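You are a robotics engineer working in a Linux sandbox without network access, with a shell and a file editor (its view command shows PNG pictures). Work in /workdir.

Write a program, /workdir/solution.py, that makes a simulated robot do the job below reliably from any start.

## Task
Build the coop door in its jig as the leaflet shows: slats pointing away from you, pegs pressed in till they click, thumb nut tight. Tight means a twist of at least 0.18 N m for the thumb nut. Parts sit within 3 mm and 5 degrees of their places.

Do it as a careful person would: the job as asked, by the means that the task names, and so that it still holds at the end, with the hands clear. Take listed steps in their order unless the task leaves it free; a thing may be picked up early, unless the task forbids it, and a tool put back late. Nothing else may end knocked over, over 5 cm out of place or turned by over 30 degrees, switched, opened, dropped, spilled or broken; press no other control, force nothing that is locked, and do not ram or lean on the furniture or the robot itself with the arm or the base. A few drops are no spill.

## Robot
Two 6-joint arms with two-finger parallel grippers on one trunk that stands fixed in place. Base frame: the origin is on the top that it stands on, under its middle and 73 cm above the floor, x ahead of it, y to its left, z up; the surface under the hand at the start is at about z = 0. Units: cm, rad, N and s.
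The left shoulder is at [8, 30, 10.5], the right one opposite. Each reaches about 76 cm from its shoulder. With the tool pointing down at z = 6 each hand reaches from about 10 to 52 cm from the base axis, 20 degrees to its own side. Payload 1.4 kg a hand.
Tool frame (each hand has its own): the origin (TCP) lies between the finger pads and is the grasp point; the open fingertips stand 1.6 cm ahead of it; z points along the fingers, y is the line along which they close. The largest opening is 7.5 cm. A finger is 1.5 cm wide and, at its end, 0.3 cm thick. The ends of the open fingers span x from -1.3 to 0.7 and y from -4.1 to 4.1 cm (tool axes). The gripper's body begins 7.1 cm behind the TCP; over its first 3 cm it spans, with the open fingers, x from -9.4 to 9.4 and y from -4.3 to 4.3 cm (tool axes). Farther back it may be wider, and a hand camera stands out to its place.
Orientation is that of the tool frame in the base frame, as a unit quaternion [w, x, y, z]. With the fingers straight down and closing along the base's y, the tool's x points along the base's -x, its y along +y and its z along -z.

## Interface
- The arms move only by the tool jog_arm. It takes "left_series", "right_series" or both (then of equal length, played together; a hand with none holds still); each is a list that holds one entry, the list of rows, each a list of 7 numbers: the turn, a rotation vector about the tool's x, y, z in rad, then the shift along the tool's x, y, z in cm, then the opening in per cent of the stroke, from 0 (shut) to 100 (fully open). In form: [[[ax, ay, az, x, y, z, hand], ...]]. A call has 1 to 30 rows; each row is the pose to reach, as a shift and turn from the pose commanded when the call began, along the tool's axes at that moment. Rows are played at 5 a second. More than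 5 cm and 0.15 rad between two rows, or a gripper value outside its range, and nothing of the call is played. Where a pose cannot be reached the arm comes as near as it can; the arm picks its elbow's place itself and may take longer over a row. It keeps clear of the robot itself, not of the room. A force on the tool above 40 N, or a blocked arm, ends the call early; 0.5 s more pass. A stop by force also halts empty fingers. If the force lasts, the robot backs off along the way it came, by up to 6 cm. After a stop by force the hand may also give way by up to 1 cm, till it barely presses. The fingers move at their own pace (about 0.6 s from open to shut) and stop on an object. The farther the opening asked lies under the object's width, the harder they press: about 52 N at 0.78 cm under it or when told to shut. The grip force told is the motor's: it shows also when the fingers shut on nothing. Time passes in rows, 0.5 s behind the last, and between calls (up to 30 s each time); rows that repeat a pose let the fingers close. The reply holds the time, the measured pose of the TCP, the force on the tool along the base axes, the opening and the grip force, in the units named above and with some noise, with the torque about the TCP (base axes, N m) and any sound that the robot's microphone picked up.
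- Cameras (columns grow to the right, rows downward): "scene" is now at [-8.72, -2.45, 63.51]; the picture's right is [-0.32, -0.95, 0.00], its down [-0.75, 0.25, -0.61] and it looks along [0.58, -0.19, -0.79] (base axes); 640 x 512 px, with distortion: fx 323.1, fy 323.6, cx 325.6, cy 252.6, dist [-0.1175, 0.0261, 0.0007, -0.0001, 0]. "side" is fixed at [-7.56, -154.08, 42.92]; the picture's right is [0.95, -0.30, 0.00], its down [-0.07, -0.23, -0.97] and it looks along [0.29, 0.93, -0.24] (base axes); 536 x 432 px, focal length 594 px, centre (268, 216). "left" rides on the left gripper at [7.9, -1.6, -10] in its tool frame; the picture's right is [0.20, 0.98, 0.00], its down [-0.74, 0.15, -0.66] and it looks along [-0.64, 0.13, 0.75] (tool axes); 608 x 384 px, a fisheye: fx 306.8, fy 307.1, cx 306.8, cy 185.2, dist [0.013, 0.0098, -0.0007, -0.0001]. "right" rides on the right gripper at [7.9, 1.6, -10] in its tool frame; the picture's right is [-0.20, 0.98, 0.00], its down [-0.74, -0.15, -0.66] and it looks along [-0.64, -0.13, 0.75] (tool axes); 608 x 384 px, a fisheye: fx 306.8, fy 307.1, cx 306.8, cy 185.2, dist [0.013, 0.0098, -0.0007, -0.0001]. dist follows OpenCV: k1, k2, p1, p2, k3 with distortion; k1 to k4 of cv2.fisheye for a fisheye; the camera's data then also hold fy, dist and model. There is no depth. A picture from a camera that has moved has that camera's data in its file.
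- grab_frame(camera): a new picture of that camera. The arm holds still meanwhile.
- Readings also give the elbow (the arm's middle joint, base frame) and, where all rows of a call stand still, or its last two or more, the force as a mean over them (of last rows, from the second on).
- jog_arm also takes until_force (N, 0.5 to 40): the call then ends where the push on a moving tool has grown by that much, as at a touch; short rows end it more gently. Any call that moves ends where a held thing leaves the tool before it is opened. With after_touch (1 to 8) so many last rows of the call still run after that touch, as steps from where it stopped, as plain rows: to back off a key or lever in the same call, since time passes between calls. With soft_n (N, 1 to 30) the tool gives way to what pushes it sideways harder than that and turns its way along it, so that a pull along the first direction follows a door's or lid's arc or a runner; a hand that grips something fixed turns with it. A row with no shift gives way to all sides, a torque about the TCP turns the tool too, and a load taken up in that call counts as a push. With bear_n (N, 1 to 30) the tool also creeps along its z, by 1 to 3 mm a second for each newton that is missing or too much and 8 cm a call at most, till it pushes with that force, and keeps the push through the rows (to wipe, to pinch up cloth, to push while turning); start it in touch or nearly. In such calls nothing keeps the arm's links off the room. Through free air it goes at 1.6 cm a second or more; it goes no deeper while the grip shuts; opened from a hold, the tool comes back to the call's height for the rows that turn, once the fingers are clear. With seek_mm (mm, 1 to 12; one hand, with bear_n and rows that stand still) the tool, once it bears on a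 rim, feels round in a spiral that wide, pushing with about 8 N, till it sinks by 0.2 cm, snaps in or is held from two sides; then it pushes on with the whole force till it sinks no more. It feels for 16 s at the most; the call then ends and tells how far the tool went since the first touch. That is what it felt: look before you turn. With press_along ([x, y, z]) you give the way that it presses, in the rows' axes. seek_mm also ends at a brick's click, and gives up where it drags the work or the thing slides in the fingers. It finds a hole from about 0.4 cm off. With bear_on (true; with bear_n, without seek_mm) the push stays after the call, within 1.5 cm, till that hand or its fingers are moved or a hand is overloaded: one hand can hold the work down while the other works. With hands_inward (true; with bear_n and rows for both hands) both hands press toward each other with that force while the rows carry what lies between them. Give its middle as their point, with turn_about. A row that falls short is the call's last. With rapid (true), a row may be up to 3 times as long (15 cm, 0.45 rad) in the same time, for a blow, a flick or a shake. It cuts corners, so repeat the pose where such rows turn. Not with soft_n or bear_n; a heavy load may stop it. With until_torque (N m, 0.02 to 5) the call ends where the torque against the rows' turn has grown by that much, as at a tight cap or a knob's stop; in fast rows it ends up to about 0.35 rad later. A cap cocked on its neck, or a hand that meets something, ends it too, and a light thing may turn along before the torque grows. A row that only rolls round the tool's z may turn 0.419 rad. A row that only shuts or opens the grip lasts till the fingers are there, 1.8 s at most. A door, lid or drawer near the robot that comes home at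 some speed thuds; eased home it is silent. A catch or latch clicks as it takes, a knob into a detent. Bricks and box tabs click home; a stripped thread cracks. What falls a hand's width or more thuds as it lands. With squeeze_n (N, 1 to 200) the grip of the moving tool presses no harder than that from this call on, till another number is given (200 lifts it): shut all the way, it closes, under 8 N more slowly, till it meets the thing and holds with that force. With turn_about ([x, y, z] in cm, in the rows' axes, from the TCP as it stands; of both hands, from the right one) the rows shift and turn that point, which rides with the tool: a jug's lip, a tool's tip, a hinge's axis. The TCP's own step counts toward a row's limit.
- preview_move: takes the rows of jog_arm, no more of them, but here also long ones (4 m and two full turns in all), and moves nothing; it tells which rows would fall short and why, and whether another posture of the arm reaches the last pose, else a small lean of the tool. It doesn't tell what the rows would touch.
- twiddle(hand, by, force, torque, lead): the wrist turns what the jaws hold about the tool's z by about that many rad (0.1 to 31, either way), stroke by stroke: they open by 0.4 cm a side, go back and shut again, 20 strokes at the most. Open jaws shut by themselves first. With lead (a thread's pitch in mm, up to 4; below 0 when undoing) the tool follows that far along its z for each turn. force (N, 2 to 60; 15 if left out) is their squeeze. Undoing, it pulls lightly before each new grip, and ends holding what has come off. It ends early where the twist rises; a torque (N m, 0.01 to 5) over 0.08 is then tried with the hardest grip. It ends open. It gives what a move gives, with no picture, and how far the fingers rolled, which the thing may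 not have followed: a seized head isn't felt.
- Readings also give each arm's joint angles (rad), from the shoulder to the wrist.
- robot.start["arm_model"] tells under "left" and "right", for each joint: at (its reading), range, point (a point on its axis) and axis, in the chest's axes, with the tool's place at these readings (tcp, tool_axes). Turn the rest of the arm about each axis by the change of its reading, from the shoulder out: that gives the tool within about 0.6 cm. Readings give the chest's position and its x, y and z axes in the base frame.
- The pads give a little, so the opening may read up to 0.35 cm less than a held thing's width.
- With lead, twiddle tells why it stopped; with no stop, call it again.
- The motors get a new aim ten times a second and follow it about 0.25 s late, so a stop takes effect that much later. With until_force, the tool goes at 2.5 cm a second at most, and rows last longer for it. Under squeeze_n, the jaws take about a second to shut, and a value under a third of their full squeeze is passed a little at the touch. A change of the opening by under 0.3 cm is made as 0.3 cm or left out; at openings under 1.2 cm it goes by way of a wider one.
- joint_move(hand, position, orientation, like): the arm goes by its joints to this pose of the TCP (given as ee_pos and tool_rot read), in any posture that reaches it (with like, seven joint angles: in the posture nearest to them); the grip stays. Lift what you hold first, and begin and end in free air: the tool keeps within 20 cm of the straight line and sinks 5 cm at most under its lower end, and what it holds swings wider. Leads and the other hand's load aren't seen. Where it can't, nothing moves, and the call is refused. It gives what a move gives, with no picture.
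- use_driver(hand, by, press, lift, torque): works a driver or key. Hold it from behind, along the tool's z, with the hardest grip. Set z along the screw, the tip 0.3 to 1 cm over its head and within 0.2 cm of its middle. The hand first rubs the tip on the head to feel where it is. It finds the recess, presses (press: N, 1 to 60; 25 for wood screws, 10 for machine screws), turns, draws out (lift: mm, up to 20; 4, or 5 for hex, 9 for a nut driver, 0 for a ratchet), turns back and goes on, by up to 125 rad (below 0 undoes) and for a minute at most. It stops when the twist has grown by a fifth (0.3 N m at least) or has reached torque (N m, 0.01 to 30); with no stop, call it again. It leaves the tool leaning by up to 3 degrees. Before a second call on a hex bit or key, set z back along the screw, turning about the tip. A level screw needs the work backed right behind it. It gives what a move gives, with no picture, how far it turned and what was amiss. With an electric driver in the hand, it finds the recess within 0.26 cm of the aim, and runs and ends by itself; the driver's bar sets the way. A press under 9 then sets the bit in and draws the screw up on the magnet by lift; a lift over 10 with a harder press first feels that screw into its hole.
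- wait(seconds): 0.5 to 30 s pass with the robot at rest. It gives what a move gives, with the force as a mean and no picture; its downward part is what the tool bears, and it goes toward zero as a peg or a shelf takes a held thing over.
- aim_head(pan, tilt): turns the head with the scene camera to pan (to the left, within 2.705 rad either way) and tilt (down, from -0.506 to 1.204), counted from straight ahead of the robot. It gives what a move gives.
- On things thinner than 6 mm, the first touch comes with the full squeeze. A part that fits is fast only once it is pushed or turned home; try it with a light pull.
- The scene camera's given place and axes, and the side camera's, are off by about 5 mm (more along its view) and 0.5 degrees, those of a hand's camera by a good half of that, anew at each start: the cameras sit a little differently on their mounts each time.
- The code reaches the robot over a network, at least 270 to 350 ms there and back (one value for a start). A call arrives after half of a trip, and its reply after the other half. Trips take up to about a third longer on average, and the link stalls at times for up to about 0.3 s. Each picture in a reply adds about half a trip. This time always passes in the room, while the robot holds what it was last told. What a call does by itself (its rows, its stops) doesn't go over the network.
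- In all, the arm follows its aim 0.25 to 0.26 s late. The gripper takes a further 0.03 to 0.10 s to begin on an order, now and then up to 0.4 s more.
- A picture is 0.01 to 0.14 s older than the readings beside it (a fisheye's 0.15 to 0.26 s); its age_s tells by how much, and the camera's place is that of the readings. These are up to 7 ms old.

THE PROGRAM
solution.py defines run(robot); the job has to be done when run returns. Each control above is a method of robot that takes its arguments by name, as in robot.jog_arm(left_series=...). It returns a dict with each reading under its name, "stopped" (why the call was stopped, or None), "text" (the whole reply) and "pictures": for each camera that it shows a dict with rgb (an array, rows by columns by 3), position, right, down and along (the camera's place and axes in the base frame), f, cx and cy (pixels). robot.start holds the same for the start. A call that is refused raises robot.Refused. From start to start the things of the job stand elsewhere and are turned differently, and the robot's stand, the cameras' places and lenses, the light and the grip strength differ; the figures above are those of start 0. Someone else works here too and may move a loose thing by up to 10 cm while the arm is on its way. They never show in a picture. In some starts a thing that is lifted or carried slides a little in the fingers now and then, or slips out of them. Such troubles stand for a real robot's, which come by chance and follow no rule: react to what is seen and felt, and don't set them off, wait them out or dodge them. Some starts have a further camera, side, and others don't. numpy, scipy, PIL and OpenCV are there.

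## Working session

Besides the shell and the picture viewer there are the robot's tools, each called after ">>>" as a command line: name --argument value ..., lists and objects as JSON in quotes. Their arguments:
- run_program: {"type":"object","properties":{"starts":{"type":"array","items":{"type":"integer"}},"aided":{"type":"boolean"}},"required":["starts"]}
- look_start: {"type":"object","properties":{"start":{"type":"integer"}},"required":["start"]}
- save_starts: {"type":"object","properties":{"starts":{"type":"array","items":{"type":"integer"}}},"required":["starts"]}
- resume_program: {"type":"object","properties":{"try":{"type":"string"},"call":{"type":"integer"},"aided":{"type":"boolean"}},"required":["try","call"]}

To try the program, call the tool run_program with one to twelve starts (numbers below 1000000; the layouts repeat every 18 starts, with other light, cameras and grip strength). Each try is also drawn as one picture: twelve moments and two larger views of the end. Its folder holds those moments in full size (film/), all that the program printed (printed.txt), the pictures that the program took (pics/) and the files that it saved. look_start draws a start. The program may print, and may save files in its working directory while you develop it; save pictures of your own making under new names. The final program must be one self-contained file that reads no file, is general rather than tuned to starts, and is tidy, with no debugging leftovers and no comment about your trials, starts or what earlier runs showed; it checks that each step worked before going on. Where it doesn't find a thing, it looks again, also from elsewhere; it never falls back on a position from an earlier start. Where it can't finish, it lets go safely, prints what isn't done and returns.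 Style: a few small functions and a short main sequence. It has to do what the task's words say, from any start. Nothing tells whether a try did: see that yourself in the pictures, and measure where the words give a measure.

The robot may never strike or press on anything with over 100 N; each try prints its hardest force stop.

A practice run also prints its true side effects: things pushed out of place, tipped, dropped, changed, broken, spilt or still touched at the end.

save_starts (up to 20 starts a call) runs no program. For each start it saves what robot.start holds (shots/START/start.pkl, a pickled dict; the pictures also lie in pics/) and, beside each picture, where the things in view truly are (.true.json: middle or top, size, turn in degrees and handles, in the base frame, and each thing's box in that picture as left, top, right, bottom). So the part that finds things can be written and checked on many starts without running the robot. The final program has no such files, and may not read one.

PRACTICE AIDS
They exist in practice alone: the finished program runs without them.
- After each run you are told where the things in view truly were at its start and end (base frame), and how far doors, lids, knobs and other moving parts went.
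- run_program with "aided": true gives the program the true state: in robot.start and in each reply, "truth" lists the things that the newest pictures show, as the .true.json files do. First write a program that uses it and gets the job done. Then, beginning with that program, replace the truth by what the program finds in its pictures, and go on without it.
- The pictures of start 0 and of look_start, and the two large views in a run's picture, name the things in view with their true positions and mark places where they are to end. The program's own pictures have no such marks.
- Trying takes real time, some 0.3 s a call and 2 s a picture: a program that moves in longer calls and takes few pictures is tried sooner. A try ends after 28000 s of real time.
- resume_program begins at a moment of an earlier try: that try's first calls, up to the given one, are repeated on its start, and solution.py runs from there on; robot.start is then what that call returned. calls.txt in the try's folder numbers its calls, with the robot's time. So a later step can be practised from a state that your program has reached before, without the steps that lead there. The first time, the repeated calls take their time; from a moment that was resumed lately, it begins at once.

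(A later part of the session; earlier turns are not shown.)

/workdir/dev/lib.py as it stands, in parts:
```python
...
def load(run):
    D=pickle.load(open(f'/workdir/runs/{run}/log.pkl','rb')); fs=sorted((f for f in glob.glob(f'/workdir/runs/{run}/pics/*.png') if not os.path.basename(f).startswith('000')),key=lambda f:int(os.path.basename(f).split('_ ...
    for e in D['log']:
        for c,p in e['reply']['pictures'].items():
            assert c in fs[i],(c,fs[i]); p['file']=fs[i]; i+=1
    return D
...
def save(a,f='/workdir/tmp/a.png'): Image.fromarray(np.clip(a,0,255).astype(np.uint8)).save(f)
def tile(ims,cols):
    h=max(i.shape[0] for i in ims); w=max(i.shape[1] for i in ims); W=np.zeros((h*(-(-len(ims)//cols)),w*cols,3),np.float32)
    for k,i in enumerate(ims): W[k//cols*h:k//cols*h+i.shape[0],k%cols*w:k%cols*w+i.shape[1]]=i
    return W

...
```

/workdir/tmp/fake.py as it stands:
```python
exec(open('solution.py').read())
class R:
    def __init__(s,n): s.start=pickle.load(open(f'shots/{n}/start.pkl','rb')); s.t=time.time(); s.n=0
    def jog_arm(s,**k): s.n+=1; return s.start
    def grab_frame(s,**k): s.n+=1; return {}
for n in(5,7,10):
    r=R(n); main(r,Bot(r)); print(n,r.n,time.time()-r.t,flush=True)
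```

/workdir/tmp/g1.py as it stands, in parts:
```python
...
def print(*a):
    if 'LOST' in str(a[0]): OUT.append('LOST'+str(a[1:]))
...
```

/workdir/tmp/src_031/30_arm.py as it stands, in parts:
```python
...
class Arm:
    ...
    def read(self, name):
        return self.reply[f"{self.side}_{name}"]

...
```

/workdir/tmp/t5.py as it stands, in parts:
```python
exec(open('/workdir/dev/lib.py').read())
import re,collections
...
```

```bash
cd /workdir && cat src/60_plan.py src/40_calib.py
```

```text
# ---------------------------------------------------------------- planning

def gaps(points, solids):
    """Each point's distance from the nearest solid (a pose, and points whose bounding box it fills)."""
    least, spread = np.full(points.shape[:-1], 8.0), points.reshape(-1, 3)
    low, high = spread.min(0) - 8, spread.max(0) + 8
    for M, corners in solids:
        if (carry(M, corners).min(0) < high).all() and (carry(M, corners).max(0) > low).all():
            out = np.abs(carry(inv(M), points) - (corners.min(0) + corners.max(0)) / 2) - np.ptp(corners, axis=0) / 2
            least = np.minimum(least, norm(np.maximum(out, 0), axis=-1) + np.minimum(out.max(-1), 0))
    return least


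def skin(kind):
    """Points along the edges of a kind's bounding box."""
    corners = box(*np.transpose([kind.points.min(0), kind.points.max(0)]))
    return np.concatenate(np.linspace(corners[:4], corners[4:], int(kind.length / 1.2) + 2))


def clearance(arm, q, opening, solids, cargo=np.zeros((0, 3)), tips_free=0.0):
    """The least room round the arm, its hand and its cargo (points in the tool frame) at each set of joint angles.

    The lowest 'tips_free' cm of room over the table are not asked of the fingers and the cargo.
    """
    near = np.r_[finger_points(opening, 3).reshape(-1, 3), cargo]
    balls = np.r_[np.c_[near, np.zeros(len(near))], BODY, [[*arm.mount[:3, 3] + [0.6, 0, -0.7], 1.9]]]
    places = carry(arm.stand(arm.errors), arm.chain(q)[1])
    links = np.stack([places[:, 4], places[:, 3], 0.7 * places[:, 3] + 0.3 * places[:, 2]], 1)
    points = np.concatenate([carry(arm.true(q), balls[:, :3]), links], 1)
    floor = points[..., 2] + np.r_[np.full(len(near), tips_free), np.zeros(points.shape[1] - len(near))]
    upper_arm = norm(points[:, :, None] - np.linspace(places[:, 1], places[:, 2], 8, axis=1)[:, None], axis=3).min(2) - 4.5
    room = np.min([gaps(points, solids), floor, WALL - points[..., 1], upper_arm], 0) - np.r_[balls[:, 3], 3.8, 3.8, 3.2]
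    return room.min(1) - 3 * (np.abs(q[:, None] - arm.barred).max(2) < 0.15).any(1)


def leeway(arm, q):
    """How far the nearest joint is from the end of its range, in degrees."""
    return np.degrees(np.minimum(q - arm.limits[0], arm.limits[1] - q).min(-1))


def route(arm, end, solids, cargo):
    """Joint waypoints to the joint angles 'end': straight there if that is clear, else over the top or drawn in."""
    ends = np.array([arm.q, end])
    poses, worst = arm.true(ends), []
    tops = [arm.solve(up(np.maximum(height - poses[:, 2, 3], 0)) @ poses, ends)[0] for height in (8, 10, 12, 14, 16)]
    routes = [[end]] + [[*top, end] for top in tops]
    routes += [[top[0], *(np.r_[q[0], 0.1, 1.6, 1.1, q[4:]] for q in top), top[1], end] for top in tops[::2]]
    rooms = clearance(arm, ends, arm.opening, solids, cargo)
    for waypoints in routes:
        rows = np.array(arm.rows(waypoints, 1.2))
        wanted = (rooms - 0.2 + 0.15 * norm(arm.true(rows)[:, None, :3, 3] - poses[:, :3, 3], axis=2)).min(1)
        worst.append((clearance(arm, rows, arm.opening, solids, cargo) - np.minimum(wanted, 2)).min())
        if worst[-1] > 0:
            break
    return routes[int(np.argmax(worst))]


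def rate(arm, tools, opening, solids):
    """How good each tool pose is to work at: room round it (1 cm counts in full), joint range, an open elbow. Below 0 is unfit."""
    q, reached = arm.solve(tools)
    above, also = arm.solve(up(HOVER) @ tools, q)
    score, good = np.full(len(tools), -9.0), reached & also
    if good.any():
        room = clearance(arm, q[good], opening, solids, tips_free=0.9)
        room = np.minimum(room, clearance(arm, (q + above)[good] / 2, opening, solids))
        score[good] = np.minimum(room, 1) + 12 * np.minimum(room - 0.25, 0)
        score[good] -= 0.3 * ramp(np.minimum(leeway(arm, q), leeway(arm, above))[good], 12, 0) + 0.8 * ramp(q[good, 2], 2.52, 2.66)
    return score


def grips(places, gap, yaws, tilts, leans=0):
    """Tool poses, in a thing's axes, for every mix of places along it, yaws, tilts and leans, with a gap under the fingers."""
    x, yaw, tilt, lean = combos(places, yaws, tilts, leans)
    tools = flat(x, 0, 0, yaw) @ about(0, lean) @ pinch(0, 0, 0, 0, tilt)
    return up(gap - carry(tools, finger_points(2.2).reshape(-1, 3))[..., 2].min(1)) @ tools


HOVER = 3.5
HEAD = carry(PEG_LYING, [[0, 0, 3.2]])[0]
# The grips with which each kind is built in, best first, and those that only serve to lay it down elsewhere.
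WORK_GRIPS = {BRACE: grips(0, 0.3, [0, 180], [15, 25, 5]), SLAT: grips(-4, 0.2, 0, [15, 8, 22]),
              PEG: grips(HEAD[0], 0.05, 0, 42), BUTTON: grips(0, 0.2, [0, 180], [10, 0, 20]),
              NUT: tool(0, 0, 2.2, np.arange(22.5, 360, 45))}
SPARE_GRIPS = {BRACE: grips([0, -3, 3, -6, 6], 0.35, [0, 180], [0, 20, 35, -15]),
               SLAT: grips([0, -3, 3, -6, 6], 0.3, [0, 180], [0, 20, 35]),
               PEG: np.r_[grips(HEAD[0], 0.05, [0, 180, 20, -20, 160, -160, 40, -40, 140, -140], [0, 15, -20, 30, 44], [0, -20, 20]),
                          grips(0.7, -0.05, [0, 180, 20, -20, 160, -160, 40, -40, 140, -140], [0, 15, 30]),
                          grips(0, -0.1, [90, -90], [0, 15, -15, 30, 44])],
               BUTTON: np.r_[grips([0, -2, 2], 0.25, [0, 180, 25, -25, 155, -155], [0, 20, -20, 35, 44]),
                             grips(0, 0.25, [90, -90], [0, 20, 35, 44])],
               NUT: grips(0, 0.3, np.arange(22.5, 360, 45), [0, 20, -20, 35, 44])}


def span(kind, grip):
    """The opening that just takes in a kind between the fingers of a grip."""
    pieces = [carry(inv(grip), piece) - PAD for piece in kind.pieces]
    steps = np.linspace(0, 1, int(3 * kind.length))[:, None, None, None]
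    x, y, _ = np.concatenate([(p + steps * (p[:, None] - p)).reshape(-1, 3) for p in pieces]).T
    return 2 * np.abs(y[np.abs(x) < 0.8]).max()


class Plan:
    """How to take a thing: the arm, the grip in the thing's axes, the opening, and the spot to lay or drag it to, if any."""

    def __init__(self, score, arm=None, grip=None, opening=None, spot=None, drag=False):
        self.score, self.arm, self.grip, self.opening, self.spot, self.drag = score, arm, grip, opening, spot, drag


def best_of(plans):
    return max(plans, key=lambda plan: plan.score)


def plan_grip(arm, kind, M, solids):
    """The best work grip on a thing at M."""
    work, opening = WORK_GRIPS[kind], kind.width + 1.3
    score = rate(arm, M @ work, opening, solids) - np.linspace(0, 0.03, len(work))
    return Plan(score.max(), arm, work[score.argmax()], opening)


def free_spots(arm, kind, solids):
    """Free places on the table where the arm could take such a thing with a work grip, and their scores."""
    bearing, radius, turn = combos(np.arange(-100, 91, 5), np.arange(22, 46, 3), np.arange(-90, 91, 30 if kind.length < 9 else 15))
    spots = flat(*(arm.base[:2, None] + radius * [np.cos(np.radians(bearing)), np.sin(np.radians(bearing))]), 0, bearing + turn)
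    points = carry(spots, skin(kind))
    inland = np.minimum(points[..., :2] - TABLE[0], TABLE[1] - points[..., :2]).min((1, 2)) - 4
    room = np.minimum(gaps(points, solids).min(1), inland)
    keep = np.argsort(np.random.default_rng(0).random(len(room)) - np.minimum(room, 3.5))[:min(500, (room > 1).sum())]
    worth = np.minimum(room[keep] / 3, rate(arm, spots[keep] @ WORK_GRIPS[kind][0], kind.width + 1.3, solids))
    return spots[keep][worth > 0.3], worth[worth > 0.3]


def plan_relay(builder, arms, kind, M, solids):
    """The best way for one of the arms to move a thing from M to a spot from which the builder can build it in."""
    (spots, worth), spare, best = free_spots(builder, kind, solids), SPARE_GRIPS[kind], Plan(-9)
    spans = np.round([span(kind, grip) for grip in spare], 1)
    awkward = (np.abs(spare[:, 0, 1]) * 0.6 * (kind is not NUT) + np.abs(spare[:, 2, 1]) * 1.2 + (1 + spare[:, 2, 2]) / 2
               + np.abs(carry(spare, [PAD])[:, 0, 0] - HEAD[0] * (kind is PEG)) / 30)
    for arm, margin in [(arm, margin) for arm in arms for margin in (1.3, 0.6) if len(spots)]:
        openings, taking = np.minimum(spans + margin + (arm.side == "left"), 7.5), np.zeros(len(spare))
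        for opening in np.unique(openings):
            taking[openings == opening] = rate(arm, M @ spare[openings == opening], opening, solids)
        taking = np.minimum(taking, margin - 0.3) - awkward
        for i in np.argsort(-taking)[:12]:
            if taking[i] > best.score + 0.05:
                laying = np.minimum(rate(arm, spots @ spare[i], openings[i], solids), worth)
                score = taking[i] + np.minimum(laying - 0.5, 0) + 0.2 * (laying - 1) - norm(spots[:, :2, 3] - M[:2, 3], axis=1) / 300
                best = best_of([best, Plan(score.max(), arm, spare[i], openings[i], spots[score.argmax()])])
    return best


def plan_drag(arm, kind, M, solids):
    """The best way to draw a thing a little toward free room and into reach, with the fingers' ends on its top."""
    ways = flat(*circle(1, 16).T[..., None] * [0.5, 1.5, 3])
    rooms = gaps(carry(ways @ M, skin(kind)), solids).min(2)
    far = norm((ways[:, -1] @ M)[:, :2, 3] - arm.base[:2], axis=1)
    gains = np.minimum(rooms, [0.3, 1, 2.5]) @ [5, 1, 0.4] - np.maximum(far - 42, 0) / 5
    places = HEAD[0] if kind is PEG else kind.length * np.array([0, -0.15, 0.15, -0.3, 0.3, -0.4, 0.4])
    touches = up(kind.height) @ grips(places, 0, np.arange(0, 360, 20), [0, 15, 30, 44])
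    awkward = (1 + touches[:, 2, 2]) / 2 + np.abs(touches[:, 0, 3]) / 30 + np.abs(touches[:, 0, 1]) * (kind is PEG)
    touching, plans = rate(arm, M @ touches, 0.9, solids), []
    for i in np.argsort(-gains)[:5]:
        score = np.minimum(touching, rate(arm, ways[i, -1] @ M @ touches, 0.9, solids)) - awkward + gains[i] - gains.max()
        plans.append(Plan(score.max() / 2 - 1.8, arm, touches[score.argmax()], 0.9, ways[i, -1] @ M, True))
    return best_of(plans)


def lookouts(arm, points, solids, near, screens=()):
    """Joint angles from which the hand's camera shows the points: past the screens, close, steep and like 'near' first."""
    yaw, tilt, slant, far = combos(np.arange(0, 360, 20), [-15, 0, 20, 40], [15, 27, 40], [16, 20, 25, 31])
    aims = arm.mount[:3, 3] * [1, 0, 1] + far[:, None] * np.c_[-np.sin(np.radians(slant)), 0 * far, np.cos(np.radians(slant))]
    tools = tool(*points.mean(0), yaw, tilt) @ pose(-aims)
    shown = arm.lens.sample(arm.lens.project(carry(inv(tools @ arm.eye()), points)))[1].mean(1)
    score = 4 * shown - far / 20 - np.maximum(tilt + slant - 20, 0) / 50 - norm((tools - near)[:, :3, :3], axis=(1, 2)) / 4
    rays = np.linspace(points.mean(0), (tools @ arm.eye())[:, :3, 3], 20)[2:8]
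    score += np.minimum(gaps(rays, screens).min(0), 1.5)
    q, reached = arm.solve(tools)
    score, q = score[reached], q[reached]
    if len(q):
        score += 5 * np.minimum(clearance(arm, q, 7.5, solids) - 1.8, 0)
    return q[np.argsort(-score)]


# ---------------------------------------------------------------- measuring the arms' errors

FINGERTIPS = np.array([[0.6, -3.92, 1.45], [0.6, 3.92, 1.45]])


def table_tone(view):
    """The commonest colour on the table top."""
    _, tones, clear = view.plan(*TABLE, 0, 0.7)
    bins = np.arange(-0.5, 0.8, 0.005)
    count = ndimage.gaussian_filter(np.histogram2d(*tones[clear][:, 1:].T, bins=[bins, bins])[0], 3, mode="constant")
    return np.r_[0, bins[list(np.unravel_index(count.argmax(), count.shape))]].astype(np.float32)


def surface_height(ring):
    """The height of the surface with these tones, or None if it is no plain, known one."""
    light, red, yellow = np.median(ring, 0)
    if (np.ptp(np.percentile(ring, [4, 96], axis=0), axis=0) > [0.45, 0.2, 0.3]).any():
        return None
    for height, fits in ((FRAME_TOP, red > 0.3), (SLAT_THICK, yellow > 0.3 and 0 < red < 0.2),
                         (BLOCK_TOP, -0.08 < red < -0.02 and -0.14 < yellow < -0.05 and light > -0.3),
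                         (0.0, max(abs(red), abs(yellow)) < 0.05)):
        if fits:
            return height


def find_dots(view, middle, reach=24, step=0.08):
    """Holes and knots: their pixels, and the heights of the surfaces they lie in."""
    points, tones, clear = view.plan(middle - reach, middle + reach, middle[2], step)
    eye = view.pose[:3, 3]
    clear &= norm(points[..., :2] - eye[:2], axis=2) < 1.9 * (eye[2] - middle[2])
    light = np.ascontiguousarray(tones[..., 0])
    depth = cv2.morphologyEx(light, cv2.MORPH_BLACKHAT, np.ones((int(1.6 / step) | 1,) * 2, np.uint8))
    labels = ndimage.label((depth > 0.3) & (depth > 0.45 * ndimage.maximum_filter(depth, int(0.9 / step))))[0]
    dots, pad = [], int(0.5 / step)
    for number, box in enumerate(ndimage.find_objects(labels), 1):
        sizes = [(s.stop - s.start) * step for s in box]
        box = tuple(slice(max(s.start - pad, 0), s.stop + pad) for s in box)
        if not (0.25 < min(sizes) and max(sizes) < min(1.4, 1.5 * min(sizes)) and clear[box].all()):
            continue
        away = ndimage.distance_transform_edt(labels[box] != number) * step
        ring = tones[box][(away > 0.25) & (away < 0.45)]
        height = surface_height(ring) if depth[box][away == 0].max() > 0.45 else None
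        if height is not None:
            dark = np.clip(1 - np.exp(light[box] - np.median(ring[:, 0])) - 0.15, 0, 0.4) * (away < 0.2)
            if dark.any():
                dots.append([*view.pixel((points[box] * dark[..., None]).sum((0, 1)) / dark.sum()), height])
    return np.reshape(dots, (-1, 3))


def match_dots(seen, known, reach, near):
    """For each seen dot the index of the known one (or -1), after the common shift that pairs the most."""
    if not len(seen):
        return np.zeros(0, int)
    gaps = (known - seen[:, None]) * [1, 1, 50]
    shifts = np.r_[np.zeros((1, 3)), gaps[norm(gaps, axis=2) < reach]]
    misses = norm(gaps - shifts[:, None, None], axis=3)
    best = misses[(np.minimum(misses.min(2), near).sum(1) + 0.15 * norm(shifts, axis=1)).argmin()]
    return np.where(best.min(1) < near, best.argmin(1), -1)


def find_fingertips(arm, views):
    """The pixels of the open fingers' ends, from what stays dark in all the views."""
    light = np.percentile([view.rgb.mean(2) for view in views], 75, axis=0)
    tips = []
    for u, v in views[0].project(carry(inv(arm.mount), FINGERTIPS)).astype(int):
        patch = cv2.resize(light[v - 22:v + 23, u - 22:u + 23], None, fx=5, fy=5, interpolation=cv2.INTER_CUBIC)
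        labels = ndimage.label(patch < (np.median(patch[:25]) + np.percentile(patch[-25:], 10)) / 2)[0]
        rows, columns = np.nonzero(labels == np.bincount(labels[labels > 0]).argmax())
        tips.append([u - 22.4 + columns[rows < rows.min() + 10].mean() / 5, v - 22.4 + rows.min() / 5])
    return np.array(tips)


def fit_errors(arm, views, sights, marks, anchors, tips):
    """Fits the arm's errors so that all sights (view, mark, pixel) of each mark agree. Returns the misses in pixels.

    The first marks are also drawn to their anchors (x, y, doubt).
    """
    which, mark, pixels = sights[:, 0].astype(int), sights[:, 1].astype(int), sights[:, 2:]
    q, lens = np.array([view.q for view in views]), views[0]
    weight, rays, seen, trust = arm.weight(q), lens.ray(pixels), np.unique(mark), np.ones(len(sights))
    tied = seen[seen < len(anchors)]

    def misses(errors):
        eyes = (arm.true(q, errors, weight) @ arm.eye(errors))[which]
        way = np.einsum("nij,nj->ni", eyes[:, :3, :3], rays)
        far = (marks[mark, 2] - eyes[:, 2, 3]) / way[:, 2]
        share = trust / far ** 4
        for axis in (0, 1):
            spots = eyes[:, axis, 3] + far * way[:, axis]
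            marks[seen, axis] = np.bincount(mark, share * spots)[seen] / np.bincount(mark, share)[seen]
        return lens.project(np.einsum("nji,nj->ni", eyes[:, :3, :3], marks[mark] - eyes[:, :3, 3])) - pixels

    def residuals(x):
        dots = misses(x * SPREAD) * np.sqrt(trust)[:, None]
        ties = (marks[tied, :2] - anchors[tied, :2]) / anchors[tied, 2:] * np.sqrt(np.minimum(np.bincount(mark, trust)[tied], 1))[:, None]
        fingers = lens.project(carry(inv(arm.eye(x * SPREAD)), FINGERTIPS)) - tips
        return np.r_[dots.ravel() / 0.7, ties.ravel(), fingers.ravel() / 0.7, x]

    for scale in (6, 2, 1.2):
        arm.errors = SPREAD * least_squares(residuals, arm.errors / SPREAD, max_nfev=3).x
        trust = 1 / (1 + (norm(misses(arm.errors), axis=1) / scale) ** 2)
    return norm(misses(arm.errors), axis=1)


def calibrate(arm, views, holes, doubt):
    """Fits the arm's errors to the dots in its views, taking them in one by one. The first ones show the known holes."""
    marks, sights, tips = holes.copy(), np.zeros((0, 4)), find_fingertips(arm, views)
    anchors = np.c_[holes[:, :2], np.full(len(holes), doubt)]
    for number, view in enumerate(views):
        view.pose = arm.true(view.q) @ arm.eye()
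        dots = find_dots(view, view.ground(view.centre - [0, 70], SLAT_THICK))
        dots = dots[(dots[:, 2] < FRAME_TOP) | (holes[0, 2] > BLOCK_TOP)]
        seen = view.ground(dots[:, :2], dots[:, 2])
        pairs = match_dots(seen, marks, *((5.0, 1.7) if len(sights) < 8 else (2.0, 0.8 + doubt)))
        for dot, place, mark in zip(dots, seen, pairs):
            if mark < 0 and dot[2] != FRAME_TOP:
                mark, marks = len(marks), np.r_[marks, [place]]
            if mark >= 0:
                sights = np.r_[sights, [[number, mark, *dot[:2]]]]
        misses = fit_errors(arm, views, sights, marks, anchors, tips) if len(sights) > 2 else np.full(len(sights), 9.0)
    for view in views:
        view.pose = arm.true(view.q) @ arm.eye()
    print('   calib', arm.side, len(misses), len(set(sights[misses < 2, 1]) & set(range(len(holes)))), len(holes), np.percentile(misses, [50, 90]), np.degrees(arm.errors[:6]), arm.errors[12:15])      # DEV
    if len(set(sights[misses < 2, 1]) & set(range(len(holes)))) < len(holes) / 2:
        arm.errors = np.zeros(len(SPREAD))
        raise Lost
```

```bash
cd /workdir && cat src/30_arm.py; cat dev/final.sh dev/build.sh dev/rs.py dev/e7.py dev/e14.py dev/e15.py
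```

```text
# ---------------------------------------------------------------- arms

JOINTS = [0, 1, 3, 4, 5, 6]
FRICTION = np.array([2.5, 4, 3, 7, 7, 10]) * 1e-3      # how far each joint trails its aim, rad
SHAKE = np.r_[np.repeat(np.linspace(2.2, 0.6, 8) * np.resize([1, -1], 8), 2), 0, 0]
# What an arm's readings are off by, as typical sizes: joint zeros, sag per N m, stand, camera mount, play.
ZEROS, SAG, STAND, MOUNT, PLAY = (slice(i, i + 6) for i in range(0, 30, 6))
SPREAD = np.r_[0.012, 0.02, 0.02, 0.04, 0.04, 0.05, 1e-6, 0.001, 0.001, 0.01, 0.01, 0.005, 2, 2, 0.8, 0.015, 0.015, 1e-6,
               [0.25] * 3, [0.005] * 3, [1e-6] * 3, [0.002] * 3]


class Arm:
    """One arm, driven in true poses by way of its fitted errors."""

    def __init__(self, robot, side):
        self.robot, self.side, self.reply = robot, side, robot.start
        model, chest = robot.start["arm_model"][side], np.array(robot.start["chest position"])
        self.zero, self.limits = np.array(model["at"])[JOINTS], np.array(model["range"])[JOINTS].T
        self.points, self.axes = np.array(model["point"])[JOINTS] + chest, np.array(model["axis"])[JOINTS]
        self.axes /= norm(self.axes, axis=1, keepdims=True)
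        self.home = from_axes(model["tool_axes"], model["tcp"] + chest)
        self.base = self.points[0]
        self.lens = View(robot.start["pictures"][side])
        self.mount = inv(self.reading()) @ self.lens.pose
        hide_hand(self.lens, self.reading(), 7.5)
        self.errors = np.zeros(len(SPREAD))
        self.q = self.joints(self.reading(), self.zero)      # the joint angles last aimed at
        self.opening, self.tone, self.sounds = 7.5, None, ""
        self.barred = np.zeros((0, 6))      # joint angles at which it was stopped in free air

    def read(self, name):
        return self.reply[f"{self.side}_{name}"]

    def reading(self):
        return pose(self.read("ee_pos"), Rotation.from_quat(np.roll(self.read("tool_rot"), -1)).as_rotvec())

    def chain(self, q):
        """Tool pose, joint places and joint axes of the ideal arm."""
        M, places, axes = np.eye(4), [], []
        for i, (point, axis) in enumerate(zip(self.points, self.axes)):
            link = pose(turn=(q[..., i] - self.zero[i])[..., None] * axis)
            link[..., :3, 3] = point - link[..., :3, :3] @ point
            M = M @ link
            places.append(M[..., :3, :3] @ point + M[..., :3, 3])
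            axes.append(M[..., :3, :3] @ axis)
        return M @ self.home, np.stack(places, -2), np.stack(axes, -2)

    def joints(self, goal, q, rounds=4):
        """Joint angles that bring the ideal arm nearest to the goal, starting from q."""
        q = np.broadcast_to(q, goal.shape[:-2] + (6,))
        for _ in range(rounds):
            M, places, axes = self.chain(q)
            turn = np.cross(M[..., :3, :3], goal[..., :3, :3], axis=-2).sum(-1) / 2
            miss = np.concatenate([goal[..., :3, 3] - M[..., :3, 3], 20 * turn], -1)
            rates = np.concatenate([np.cross(axes, M[..., None, :3, 3] - places), 20 * axes], -1)
            step = np.linalg.solve(rates @ np.swapaxes(rates, -1, -2) + 0.2 * np.eye(6), rates @ miss[..., None])[..., 0]
            step /= np.maximum(1, np.abs(step).max(-1, keepdims=True) / 0.5)
            q = np.clip(q + step, self.limits[0] + 0.03, self.limits[1] - 0.03)
        return q

    def weight(self, q):
        """The torque of the arm's own weight at each joint, N m."""
        M, places, axes = self.chain(q)
        lumps = [(1, 1.3, places[..., 1:3, :].mean(-2)), (2, 0.9, places[..., 2:4, :].mean(-2)),
                 (3, 0.47, places[..., 4, :]), (4, 0.37, places[..., 5, :]), (5, 0.75, carry(M, [[-2, 0, -9]])[..., 0, :])]
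        return sum((np.arange(6) <= last) * (axes * np.cross(at[..., None, :] - places, [0, 0, -0.098 * mass])).sum(-1)
                   for last, mass, at in lumps)

    def stand(self, errors):
        return pose(self.base + errors[STAND][:3], errors[STAND][3:]) @ pose(-self.base)

    def true(self, q, errors=None, weight=None):
        """Where the tool really is at these joint readings."""
        errors = self.errors if errors is None else errors
        weight = self.weight(q) if weight is None else weight
        return self.stand(errors) @ self.chain(q + errors[ZEROS] + errors[SAG] * weight + errors[PLAY] * np.tanh(weight / 0.05))[0]

    def eye(self, errors=None):
        """The hand camera's pose in the tool frame."""
        errors = self.errors if errors is None else errors
        return self.mount @ pose(errors[MOUNT][:3], errors[MOUNT][3:])

    def solve(self, goal, q=None):
        """Joint readings that truly bring the tool to the goal, and whether they do."""
        if q is None:
            way = goal[..., :2, 3] - 18 * goal[..., :2, 2] - self.base[:2]
            bearing = np.arctan2(way[..., 1], way[..., 0])
            roll = np.radians(wrap(np.degrees(bearing - np.arctan2(-goal[..., 0, 1], goal[..., 1, 1]))))
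            mirror = self.axes[0, 2]
            q = np.stack(np.broadcast_arrays(mirror * bearing, 0.4, 1.3, 0.9, 1.57, mirror * np.clip(roll, -1.9, 1.9)), -1)
        for rounds in (6, 6, 3):
            q = self.joints(goal @ inv(self.true(q)) @ self.chain(q)[0], q, rounds)
        return q, np.abs((self.true(q) - goal) * [20, 20, 20, 1]).max((-1, -2)) < 0.03

    def aim(self):
        """The true pose last aimed at."""
        return self.true(self.q)

    def where(self):
        """The true pose by the last reading."""
        return self.true(self.joints(self.reading(), self.q))

    def play(self, rows, **options):
        """Runs rows of joint angles. False if the arm was stopped on the way."""
        for first in range(0, len(rows), 30):
            part = np.array(rows[first:first + 30])
            steps = twist(inv(self.chain(self.q)[0]) @ self.chain(part)[0])
            series = np.c_[steps, np.full(len(part), self.opening / 7.5 * 100)].tolist()
            self.q = part[-1]
            self.reply = self.robot.jog_arm(**{self.side + "_series": [series]}, **options)
            self.sounds += str(self.reply.get("heard", ""))
            if self.reply["stopped"] or "out of reach" in self.reply["text"]:
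                self.sync()
                if "left the tool" in str(self.reply["stopped"]):
                    raise Lost
                return False
        return True

    def sync(self, share=1.0):
        """Draws the joint angles last aimed at toward those that are read."""
        self.q = self.q + share * (self.joints(self.reading(), self.q, 8) - self.q)

    def rows(self, waypoints, pace):
        """Rows from the present aim through joint waypoints, at most pace cm apart."""
        rows = [self.q]
        for q in waypoints:
            step = np.diff(self.chain(np.linspace(rows[-1], q, 9))[0], axis=0)
            need = max(norm(step[:, :3, 3], axis=1).max() / pace, norm(step[:, :3, :3], axis=(1, 2)).max() / 0.17)
            rows += list(np.linspace(rows[-1], q, int(8 * need) + 2)[1:])
        return rows[1:]

    def shake(self, q, size=1.0):
        """Rows that rock the joints about q, less and less, so that friction leaves them there."""
        return list(q + size * SHAKE[:, None] * FRICTION * [1, 1, -1, 1, 1, 1])

    def follow(self, waypoints, pace=3.0, settle=False):
        """Goes through joint waypoints in free air."""
        rows = self.rows(waypoints, pace)
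        if not self.play(rows + (self.shake(rows[-1]) if settle else rows[-1:])):
            return False
        if settle:
            self.sync(0.6)
        return True

    def line(self, goal):
        """Joint waypoints of the straight way to the goal."""
        begin = self.aim()
        whole = twist(inv(begin) @ goal)
        parts = np.linspace(0, 1, int(max(norm(whole[3:]) / 3, norm(whole[:3]) / 0.12)) + 2)[1:, None]
        return list(self.solve(begin @ pose(parts * whole[3:], parts * whole[:3]), self.q)[0])

    def move(self, goal, pace=3.0, settle=False):
        return self.follow(self.line(goal), pace, settle)

    def settle(self, goal, pace=1.5, within=0.1):
        """Comes to rest at the goal, in free air. Returns how far off it is."""
        for limit in (within, 0.3, 0):
            self.move(goal, pace, True)
            off = norm((self.where() - goal)[:3, 3])
            if not limit < off < 0.9 or self.read("wrist_force")[2] > 7:
                break
        return off

    def grip(self, opening, **options):
        self.opening = opening
        self.play([self.q] * 5, **options)
        return self.read("gripper_width")

    def shut(self):
        """Shuts the fingers, gently at first so as not to tip the thing between them."""
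        self.grip(0, squeeze_n=6)
        return self.grip(0, squeeze_n=200)

    def snap(self):
        """A picture of the hand's camera, with its true pose and the joint readings that go with it."""
        view = View(self.robot.grab_frame(camera=self.side)["pictures"][self.side])
        view.q = self.joints(view.pose @ inv(self.mount), self.q)
        view.pose = self.true(view.q) @ self.eye()
        return view


#!/bin/bash
cd /workdir; cat src/[0-9]*.py | grep -v '# DEV' | python3 -c "
import sys,re
s=sys.stdin.read(); s=re.sub(r'\n{3,}(?=# ----)', '\n\n\n', s); sys.stdout.write(s.rstrip()+'\n')" > solution.py; python3 -m py_compile solution.py && wc -l solution.py
#!/bin/bash
# usage: dev/build.sh [extra files...]   (dev build, with logger)
cd /workdir; cat src/[0-9]*.py "$@" dev/tail.py > solution.py; python3 -m py_compile solution.py && wc -l solution.py
# dev helpers: keep / restore / report
def keep(bench):
    DEV.setdefault('states', {})[len(bench.robot.log) + DEV.get('base', 0)] = dict(frame=bench.frame, fixed=list(bench.fixed), things=[(KINDS.index(t.kind), t.pose, t.doubt) for t in bench.things],
        arms=[dict(errors=a.errors, q=a.q, opening=a.opening, tone=a.tone, reply={k: v for k, v in a.reply.items() if k != 'pictures'}) for a in bench.arms])
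def report(bench, tag, names=''):
    v = bench.robot.grab_frame(camera='right')
    print(tag, [(t['name'][-5:], t['centre'], t['yaw'], t['tilt']) for t in v.get('truth') or [] if abs(t['centre'][0] - 37) < 14 and abs(t['centre'][1] + 19) < 16 and names in t['name']])
    keep(bench)
def restore(robot, run, call):
    import pickle
    D = pickle.load(open(f'/workdir/runs/{run}/log.pkl', 'rb')); S = D['extra']['states'][call]
    robot.start = D['start']; DEV['base'] = call
    bench = Bench(robot); bench.frame = S['frame']; bench.fixed += S['fixed'][5:]
    bench.things = [Thing(KINDS[k], M, d) for k, M, d in S['things']]
    for a, s in zip(bench.arms, S['arms']): a.__dict__.update(s)
    return bench
def auto_restore(robot, prefix):
    import pickle, glob
    best = (1e9,)
    for f in glob.glob(f'/workdir/runs/{prefix}*/log.pkl'):
        D = pickle.load(open(f, 'rb'))
        for call in D['extra'].get('states', {}):
            if call > len(D['log']): continue
            p, q = D['log'][call - 1]['reply']['pictures'].get('right'), robot.start['pictures'].get('right')
            best = min(best, (norm(np.array(p['position']) - q['position']) + abs(p['f'] - q['f']), f.split('/')[-2], call))
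    print('restored', best)
    return restore(robot, *best[1:])


def run(robot):
    bench = Bench(robot)
    for name, *step in STEPS:
        print('STEP', name)
        try: persist(bench, *step)
        except (Trouble, robot.Refused) as e:
            print('TROUBLE', name, e); _print('TROUBLE', name, e)
            DEV['bad'] = DEV.get('bad', 0) + 1
            if name in ('survey', 'turn button') or DEV['bad'] > 1: break
        if name == 'survey': print('frame', bench.frame[:2, 3], [t.kind.name[-4:] for t in bench.things])
        report(bench, name, {'survey': 'xx', 'turn button': 'ut', 'thumb nut': 'ut'}.get(name, name.split()[0]))
    else:
        if DEV.get('strip'):
            arm = bench.right; place = np.r_[bench.stud, 8.6]; arm.opening = 4.8; bench.fixed.pop()
            bench.travel(arm, tool(*bench.stud, 12, 90), settle=True); arm.settle(tool(*place, 90)); print('width', arm.grip(0))
            for yaw in np.arange(85, -90, -5.0):
                q = arm.solve(tool(*place, yaw), arm.q)[0]; arm.play([q] + arm.shake(q, 0.5))
                print('strip %.0f %.1f' % (yaw, wrap(heading(arm.where()) + 180)), arm.read('ft_torque')[2], arm.read('gripper_width'), arm.sounds)
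                if 'crack' in arm.sounds: break
            arm.grip(4); arm.move(up(3) @ arm.aim())
    stand_clear(bench)


def _p(M): return '(%.1f %.1f %.0f)' % (*M[:2, 3], heading(M))
def _things(bench, kind): return ' '.join(_p(t.pose) + '%.0f' % min(t.doubt, 999) for t in bench.all(kind))
_choose, _look, _make, _lay = choose, Bench.look, make_plan, lay
def _plan(p): return 'score %.2f' % p.score + ('' if p.arm is None else ' %s open %.1f spot %s drag %s' % (p.arm.side, p.opening, None if p.spot is None else _p(p.spot), p.drag))
def choose(bench, kind):
    if len(bench.robot.log) > DEV.get('limit', 9999): raise Trouble('limit')
    keep(bench)
    t, p = _choose(bench, kind); print('   choose', _things(bench, kind), '->', t and _p(t.pose), _plan(p)); return t, p
def look(bench, arm, thing, near):
    t = _look(bench, arm, thing, near); print('   look', arm.side, _p(thing.pose), '->', t and _p(t.pose), '|', _things(bench, thing.kind))
    print('      truth', [(*x['centre'], x['yaw']) for x in bench.robot.truth or [] if thing.kind.name in x['name']]); return t
Bench.look = look
_pick, _drag = pick, drag
def pick(bench, thing, plan): print('   pick', _plan(plan)); return _pick(bench, thing, plan)
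def drag(bench, thing, plan): print('   drag', _plan(plan)); return _drag(bench, thing, plan)


def run(robot):
    DEV['limit'] = 235
    bench = Bench(robot)
    for name, *step in STEPS[:4]:
        print('STEP', name)
        try: persist(bench, *step)
        except (Trouble, robot.Refused) as e:
            print('TROUBLE', name, e); break
        keep(bench)
    stand_clear(bench)
```

```bash
cd /workdir && export OMP_NUM_THREADS=1 && cat runs/035_start114/pics/163_right.json | head -c 900; echo; sed -n 140,260p runs/035_start114/calls.txt | cut -c1-170; ls shots/114
```

```text
{"position": [14.89, 13.51, 16.68], "right": [0.5058, 0.8624, 0.023], "down": [0.649, -0.3979, 0.6485], "along": [0.5684, -0.3132, -0.7609], "f": 306.8, "cx": 306.8, "cy": 185.2, "fy": 307.1, "dist": [0.013, 0.0098, -0.0007, -0.0001], "model": "fisheye", "age_s": 0.2}
140 513.3 s jog_arm
141 518.5 s jog_arm
142 521.3 s jog_arm
143 523.2 s jog_arm
144 527.9 s jog_arm
145 534.8 s jog_arm
146 541.2 s jog_arm
147 541.5 s grab_frame
148 545.9 s jog_arm
149 551.2 s jog_arm
150 553.0 s jog_arm
151 560.1 s jog_arm
152 561.5 s jog_arm
153 561.8 s grab_frame
154 568.6 s jog_arm
155 573.8 s jog_arm
156 578.5 s jog_arm
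157 580.7 s jog_arm
158 582.5 s jog_arm
159 582.8 s grab_frame
160 584.9 s jog_arm
161 586.7 s jog_arm
162 592.0 s jog_arm
163 594.6 s jog_arm
164 596.4 s jog_arm
165 603.5 s jog_arm
166 605.4 s jog_arm
167 605.7 s grab_frame
168 613.1 s jog_arm
169 613.4 s grab_frame
170 615.9 s jog_arm
171 621.1 s jog_arm
172 623.0 s jog_arm
173 630.1 s jog_arm
174 631.5 s jog_arm
175 631.8 s grab_frame
176 637.5 s jog_arm
177 637.8 s grab_frame
178 645.4 s jog_arm
179 649.2 s jog_arm
180 649.5 s grab_frame
181 658.8 s jog_arm
182 661.0 s jog_arm
183 667.9 s jog_arm
184 669.1 s jog_arm
185 669.5 s grab_frame
186 674.5 s jog_arm
187 679.8 s jog_arm
188 684.4 s jog_arm
189 688.2 s jog_arm
190 690.0 s jog_arm
191 690.4 s grab_frame
192 692.4 s jog_arm
193 695.7 s jog_arm
194 700.9 s jog_arm
195 704.2 s jog_arm
196 706.0 s jog_arm
197 710.9 s jog_arm
198 717.8 s jog_arm
199 723.8 s jog_arm
200 724.1 s grab_frame
201 730.0 s jog_arm
202 735.2 s jog_arm
203 738.6 s jog_arm
204 740.5 s jog_arm
205 740.8 s grab_frame
206 742.8 s jog_arm
207 750.6 s jog_arm
208 756.6 s jog_arm
209 761.8 s jog_arm
210 764.2 s jog_arm
211 766.1 s jog_arm
212 773.2 s jog_arm
213 779.0 s jog_arm
214 779.3 s grab_frame
215 786.9 s jog_arm
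216 788.9 s jog_arm
217 789.2 s grab_frame
218 796.7 s jog_arm
219 799.9 s jog_arm
220 800.2 s grab_frame
221 808.2 s jog_arm
222 814.8 s jog_arm
223 815.1 s grab_frame
224 822.6 s jog_arm
225 826.2 s jog_arm
226 826.5 s grab_frame
227 834.2 s jog_arm
228 836.3 s jog_arm
229 836.6 s grab_frame
230 842.0 s jog_arm
231 843.4 s aim_head
232 843.7 s grab_frame
233 853.0 s jog_arm
234 858.4 s jog_arm
235 858.7 s grab_frame
236 866.2 s jog_arm
237 870.2 s jog_arm
238 870.6 s grab_frame
239 878.0 s jog_arm
240 880.0 s jog_arm
241 880.4 s grab_frame
242 887.9 s jog_arm
243 889.7 s jog_arm
244 891.0 s aim_head
245 891.3 s grab_frame
246 900.7 s jog_arm
247 906.1 s jog_arm
248 906.4 s grab_frame
249 913.9 s jog_arm
250 917.9 s jog_arm
251 918.2 s grab_frame
252 925.7 s jog_arm
253 927.8 s jog_arm
254 928.1 s grab_frame
255 935.6 s jog_arm
256 937.4 s jog_arm
257 938.7 s aim_head
258 939.0 s grab_frame
259 946.8 s jog_arm
260 951.9 s jog_arm
pics
start.pkl
```

```bash
cd /workdir && python3 - <<'E'
exec(open('dev/lib.py').read())
ims=[]
for n in ['005_scene','147_left','152_left','163_right','168_left','175_left','185_right','192_right','199_right']:
    im=np.array(Image.open(f'runs/035_start114/pics/{n}.png').convert('RGB')); im=cv2.resize(im,(608,384)); cv2.putText(im,n,(5,20),0,0.7,(255,0,0),2); ims.append(im)
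save(tile(ims,3))
E
```

```text
(no output)
```

View /workdir/tmp/a.png

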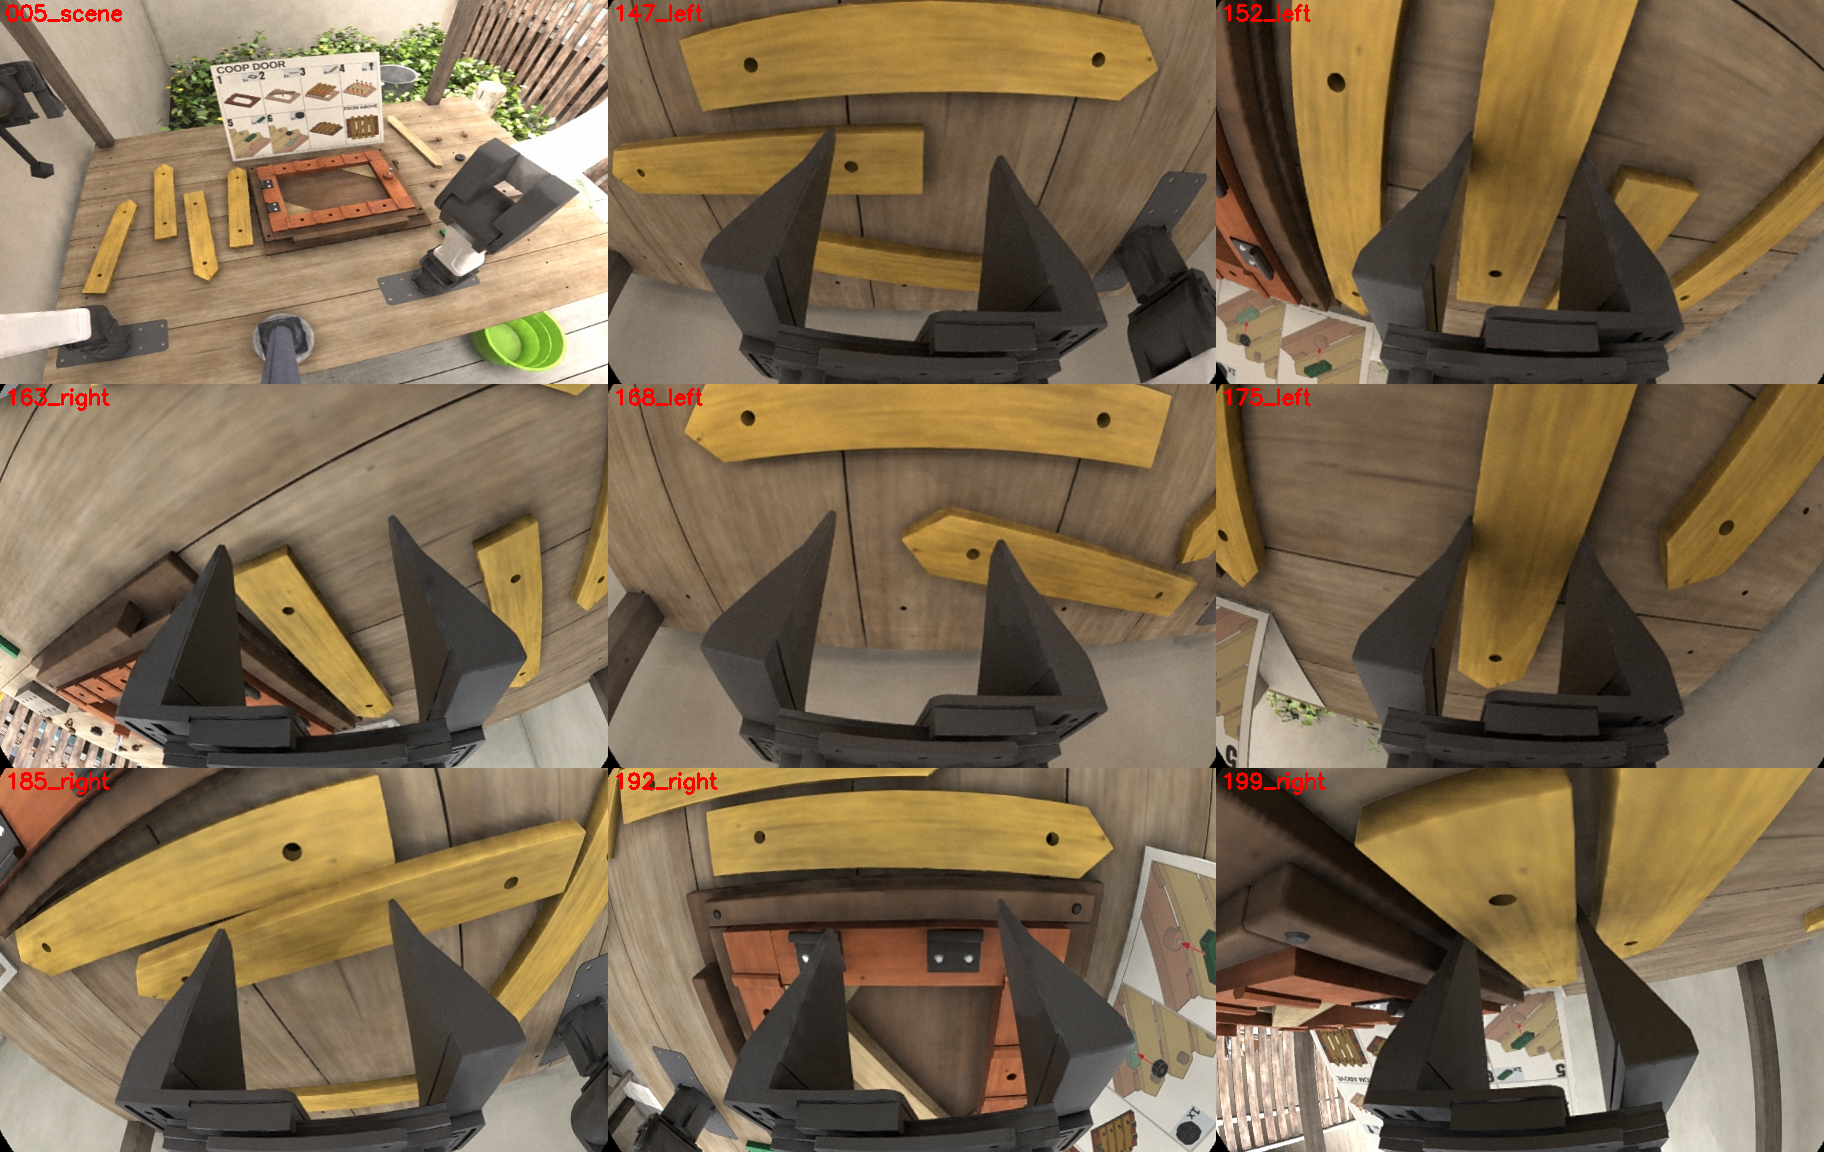

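```bash
cd /workdir && cat tmp/g1.py; cat dev/tail.py; cat runs/035_start114/printed.txt | head; cat shots/114/pics/000_scene.true.json | python3 -c "
import json,sys
d=json.load(sys.stdin)
for t in (d if isinstance(d,list) else d.get('things',d)): print({k:t[k] for k in t if k in ('name','centre','yaw')})"
```

```text
# dry run of the steps: kinematic fake, vision stubbed with the truth
exec(open('/workdir/tmp/p1.py').read().split("if __name__")[0]); exec(open('/workdir/dev/fake.py').read().split("if __name__")[0])
import traceback as _tb
_print=print; OUT=[]
def print(*a):
    if 'LOST' in str(a[0]): OUT.append('LOST'+str(a[1:]))
class F2(Fake):
    def jog_arm(s,**k):
        r=Fake.jog_arm(s,**k); s.calls+=1; r['heard']='snap'
        for h in s.M:
            if h+'_series' in k: r[h+'_gripper_width']=max(k[h+'_series'][0][-1][6]*.075,s.w)
        return r
    def aim_head(s,**k): pass
    w=0; calls=0
def screw_down(arm,place): regrip(arm,place,-90.)
def setup(n):
    r=F2(n,globals()); b=Bench(r); b.find_jig(); T=alltruth(n)
    b.fixed=[(flat(37,-19) if M is b.frame else M,c) for M,c in b.fixed]; b.frame=flat(37,-19)
    b.things=[Thing(k,M) for k in KINDS for M in tposes(T,k)]
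    for a in b.arms: a.tone=np.float32([0,.15,.25])
    def notice(view,kinds): return list(b.things)
    b.notice=notice; b.inspect=lambda kind,g: g[0]; return r,b
_pick=pick
def pick(bench,thing,plan):
    OUT.append(thing.kind.name[:2]+('' if plan.spot is None else plan.arm.side[0].upper())+'%.1f'%plan.score+('' if plan.score>0.2 else '[%.0f %.0f %.0f g%.0f l%.0f t%.0f]'%(*thing.pose[:2,3],heading(thing.pose),np.degrees(np.arctan2(-plan.grip[0,1],plan.grip[1,1])),np.degrees(np.arcsin(plan.grip[2,1])),np.degrees(np.arccos(-plan.grip[2,2])))))
    bench.robot.w=span(thing.kind,plan.grip)-.1; return _pick(bench,thing,plan)
def measure_hold(bench,*a): bench.held.seen=True
def find_hole(view,M,*a): return M[:3,3]
_press=press
def press(*a): _press(*a); return 0.0
_bs=best_seat
def best_seat(bench,seats,h=0):
    s=_bs(bench,seats,h); v=rate(bench.held.arm,bench.held.tool_for(up(h)@s[None]),bench.held.width+1,bench.solids())[0]
    if v<0.3: OUT.append('seat%.1f'%v)
    return s
_route=route; HS=[]
def route(arm,end,solids,cargo):
    w=_route(arm,end,solids,cargo)
    if len(cargo): HS.append('%d/%.0f'%(len(w),arm.true(np.array(arm.rows(w,1.2)))[:,2,3].max()))
    return w
if __name__=='__main__':
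  for n in map(int,sys.argv[1:]):
    r,b=setup(n); t=time.time(); OUT.clear()
    try:
        for st in STEPS[1:]: persist(b,*st[1:])
        stand_clear(b)
    except Trouble as e: OUT.append(repr(e))
    _print(n,r.calls,'%.0fs'%(time.time()-t),' '.join(OUT),'\n   ',' '.join(HS),flush=True); HS.clear()


# ---------------------------------------------------------------- DEV
import pickle as _pk, time as _tm, traceback as _tb
class Logger:
    def __init__(s, robot): s._r = robot; s.start = robot.start; s.log = []; s.Refused = robot.Refused; s.truth = robot.start.get('truth')
    def __getattr__(s, name):
        def call(**k):
            r = getattr(s._r, name)(**k)
            e = dict(r); e['pictures'] = {c: {a: b for a, b in p.items() if a != 'rgb'} for c, p in (r.get('pictures') or {}).items()}
            s.log.append(dict(name=name, args=k, reply=e))
            if r.get('truth'): s.truth = r['truth']
            if r.get('stopped'): print('  [%d] %s stopped: %s' % (len(s.log), name, r['stopped']))
            return r
        return call
_run = run
DEV = {}
_print = print
np.set_printoptions(suppress=True, linewidth=220, precision=2)
def print(*a):
    with open('out.txt', 'a') as f: _print('[%d]' % len(DEV['robot'].log), *a, file=f)
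def run(robot):
    r = Logger(robot); DEV['robot'] = r; t = _tm.process_time()
    try: _run(r)
    except Exception as e: print(_tb.format_exc()); _print('CRASH', repr(e)[:100])
    finally:
        _pk.dump(dict(start=robot.start, log=r.log, extra={k: v for k, v in DEV.items() if k != 'robot'}), open('log.pkl', 'wb'))
        _print('calls', len(r.log), 'cpu %.0f' % (_tm.process_time() - t))
Not done: slat 1, slat 2, slat 3, slat 4, peg 1, peg 2, peg 3, peg 4, peg 5, peg 6, peg 7, peg 8, turn button, thumb nut (it keeps going wrong).
{'name': 'pointed brace', 'centre': [53.4, -47.9, 0.8], 'yaw': 8.0}
{'name': 'pointed slat', 'centre': [38.2, 2.9, 0.6], 'yaw': -95.0}
{'name': 'pointed slat', 'centre': [30.4, 12.3, 0.6], 'yaw': 93.0}
{'name': 'pointed slat', 'centre': [44.5, 20.2, 0.6], 'yaw': -88.0}
{'name': 'pointed slat', 'centre': [31.8, 31.3, 0.6], 'yaw': -102.0}
{'name': 'turn button', 'centre': [15.0, -39.5, 0.6], 'yaw': -84.0}
{'name': 'wooden peg', 'centre': [34.0, -44.9, 0.7], 'yaw': -51.0}
{'name': 'wooden peg', 'centre': [52.1, -54.4, 0.7], 'yaw': 91.0}
{'name': 'wooden peg', 'centre': [37.5, -63.1, 0.7], 'yaw': 106.0}
{'name': 'wooden peg', 'centre': [43.3, -38.5, 0.7], 'yaw': 173.0}
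{'name': 'wooden peg', 'centre': [40.4, -71.4, 0.7], 'yaw': 162.0}
{'name': 'wooden peg', 'centre': [34.4, -75.3, 0.7], 'yaw': -143.0}
{'name': 'wooden peg', 'centre': [53.6, -65.0, 0.7], 'yaw': -22.0}
{'name': 'wooden peg', 'centre': [9.9, -44.4, 0.7], 'yaw': 75.0}
{'name': 'thumb nut', 'centre': [42.2, -56.8, 0.8], 'yaw': 121.0}
{'name': 'peg block', 'centre': [28.0, -57.5, 1.1], 'yaw': -90.0}
```

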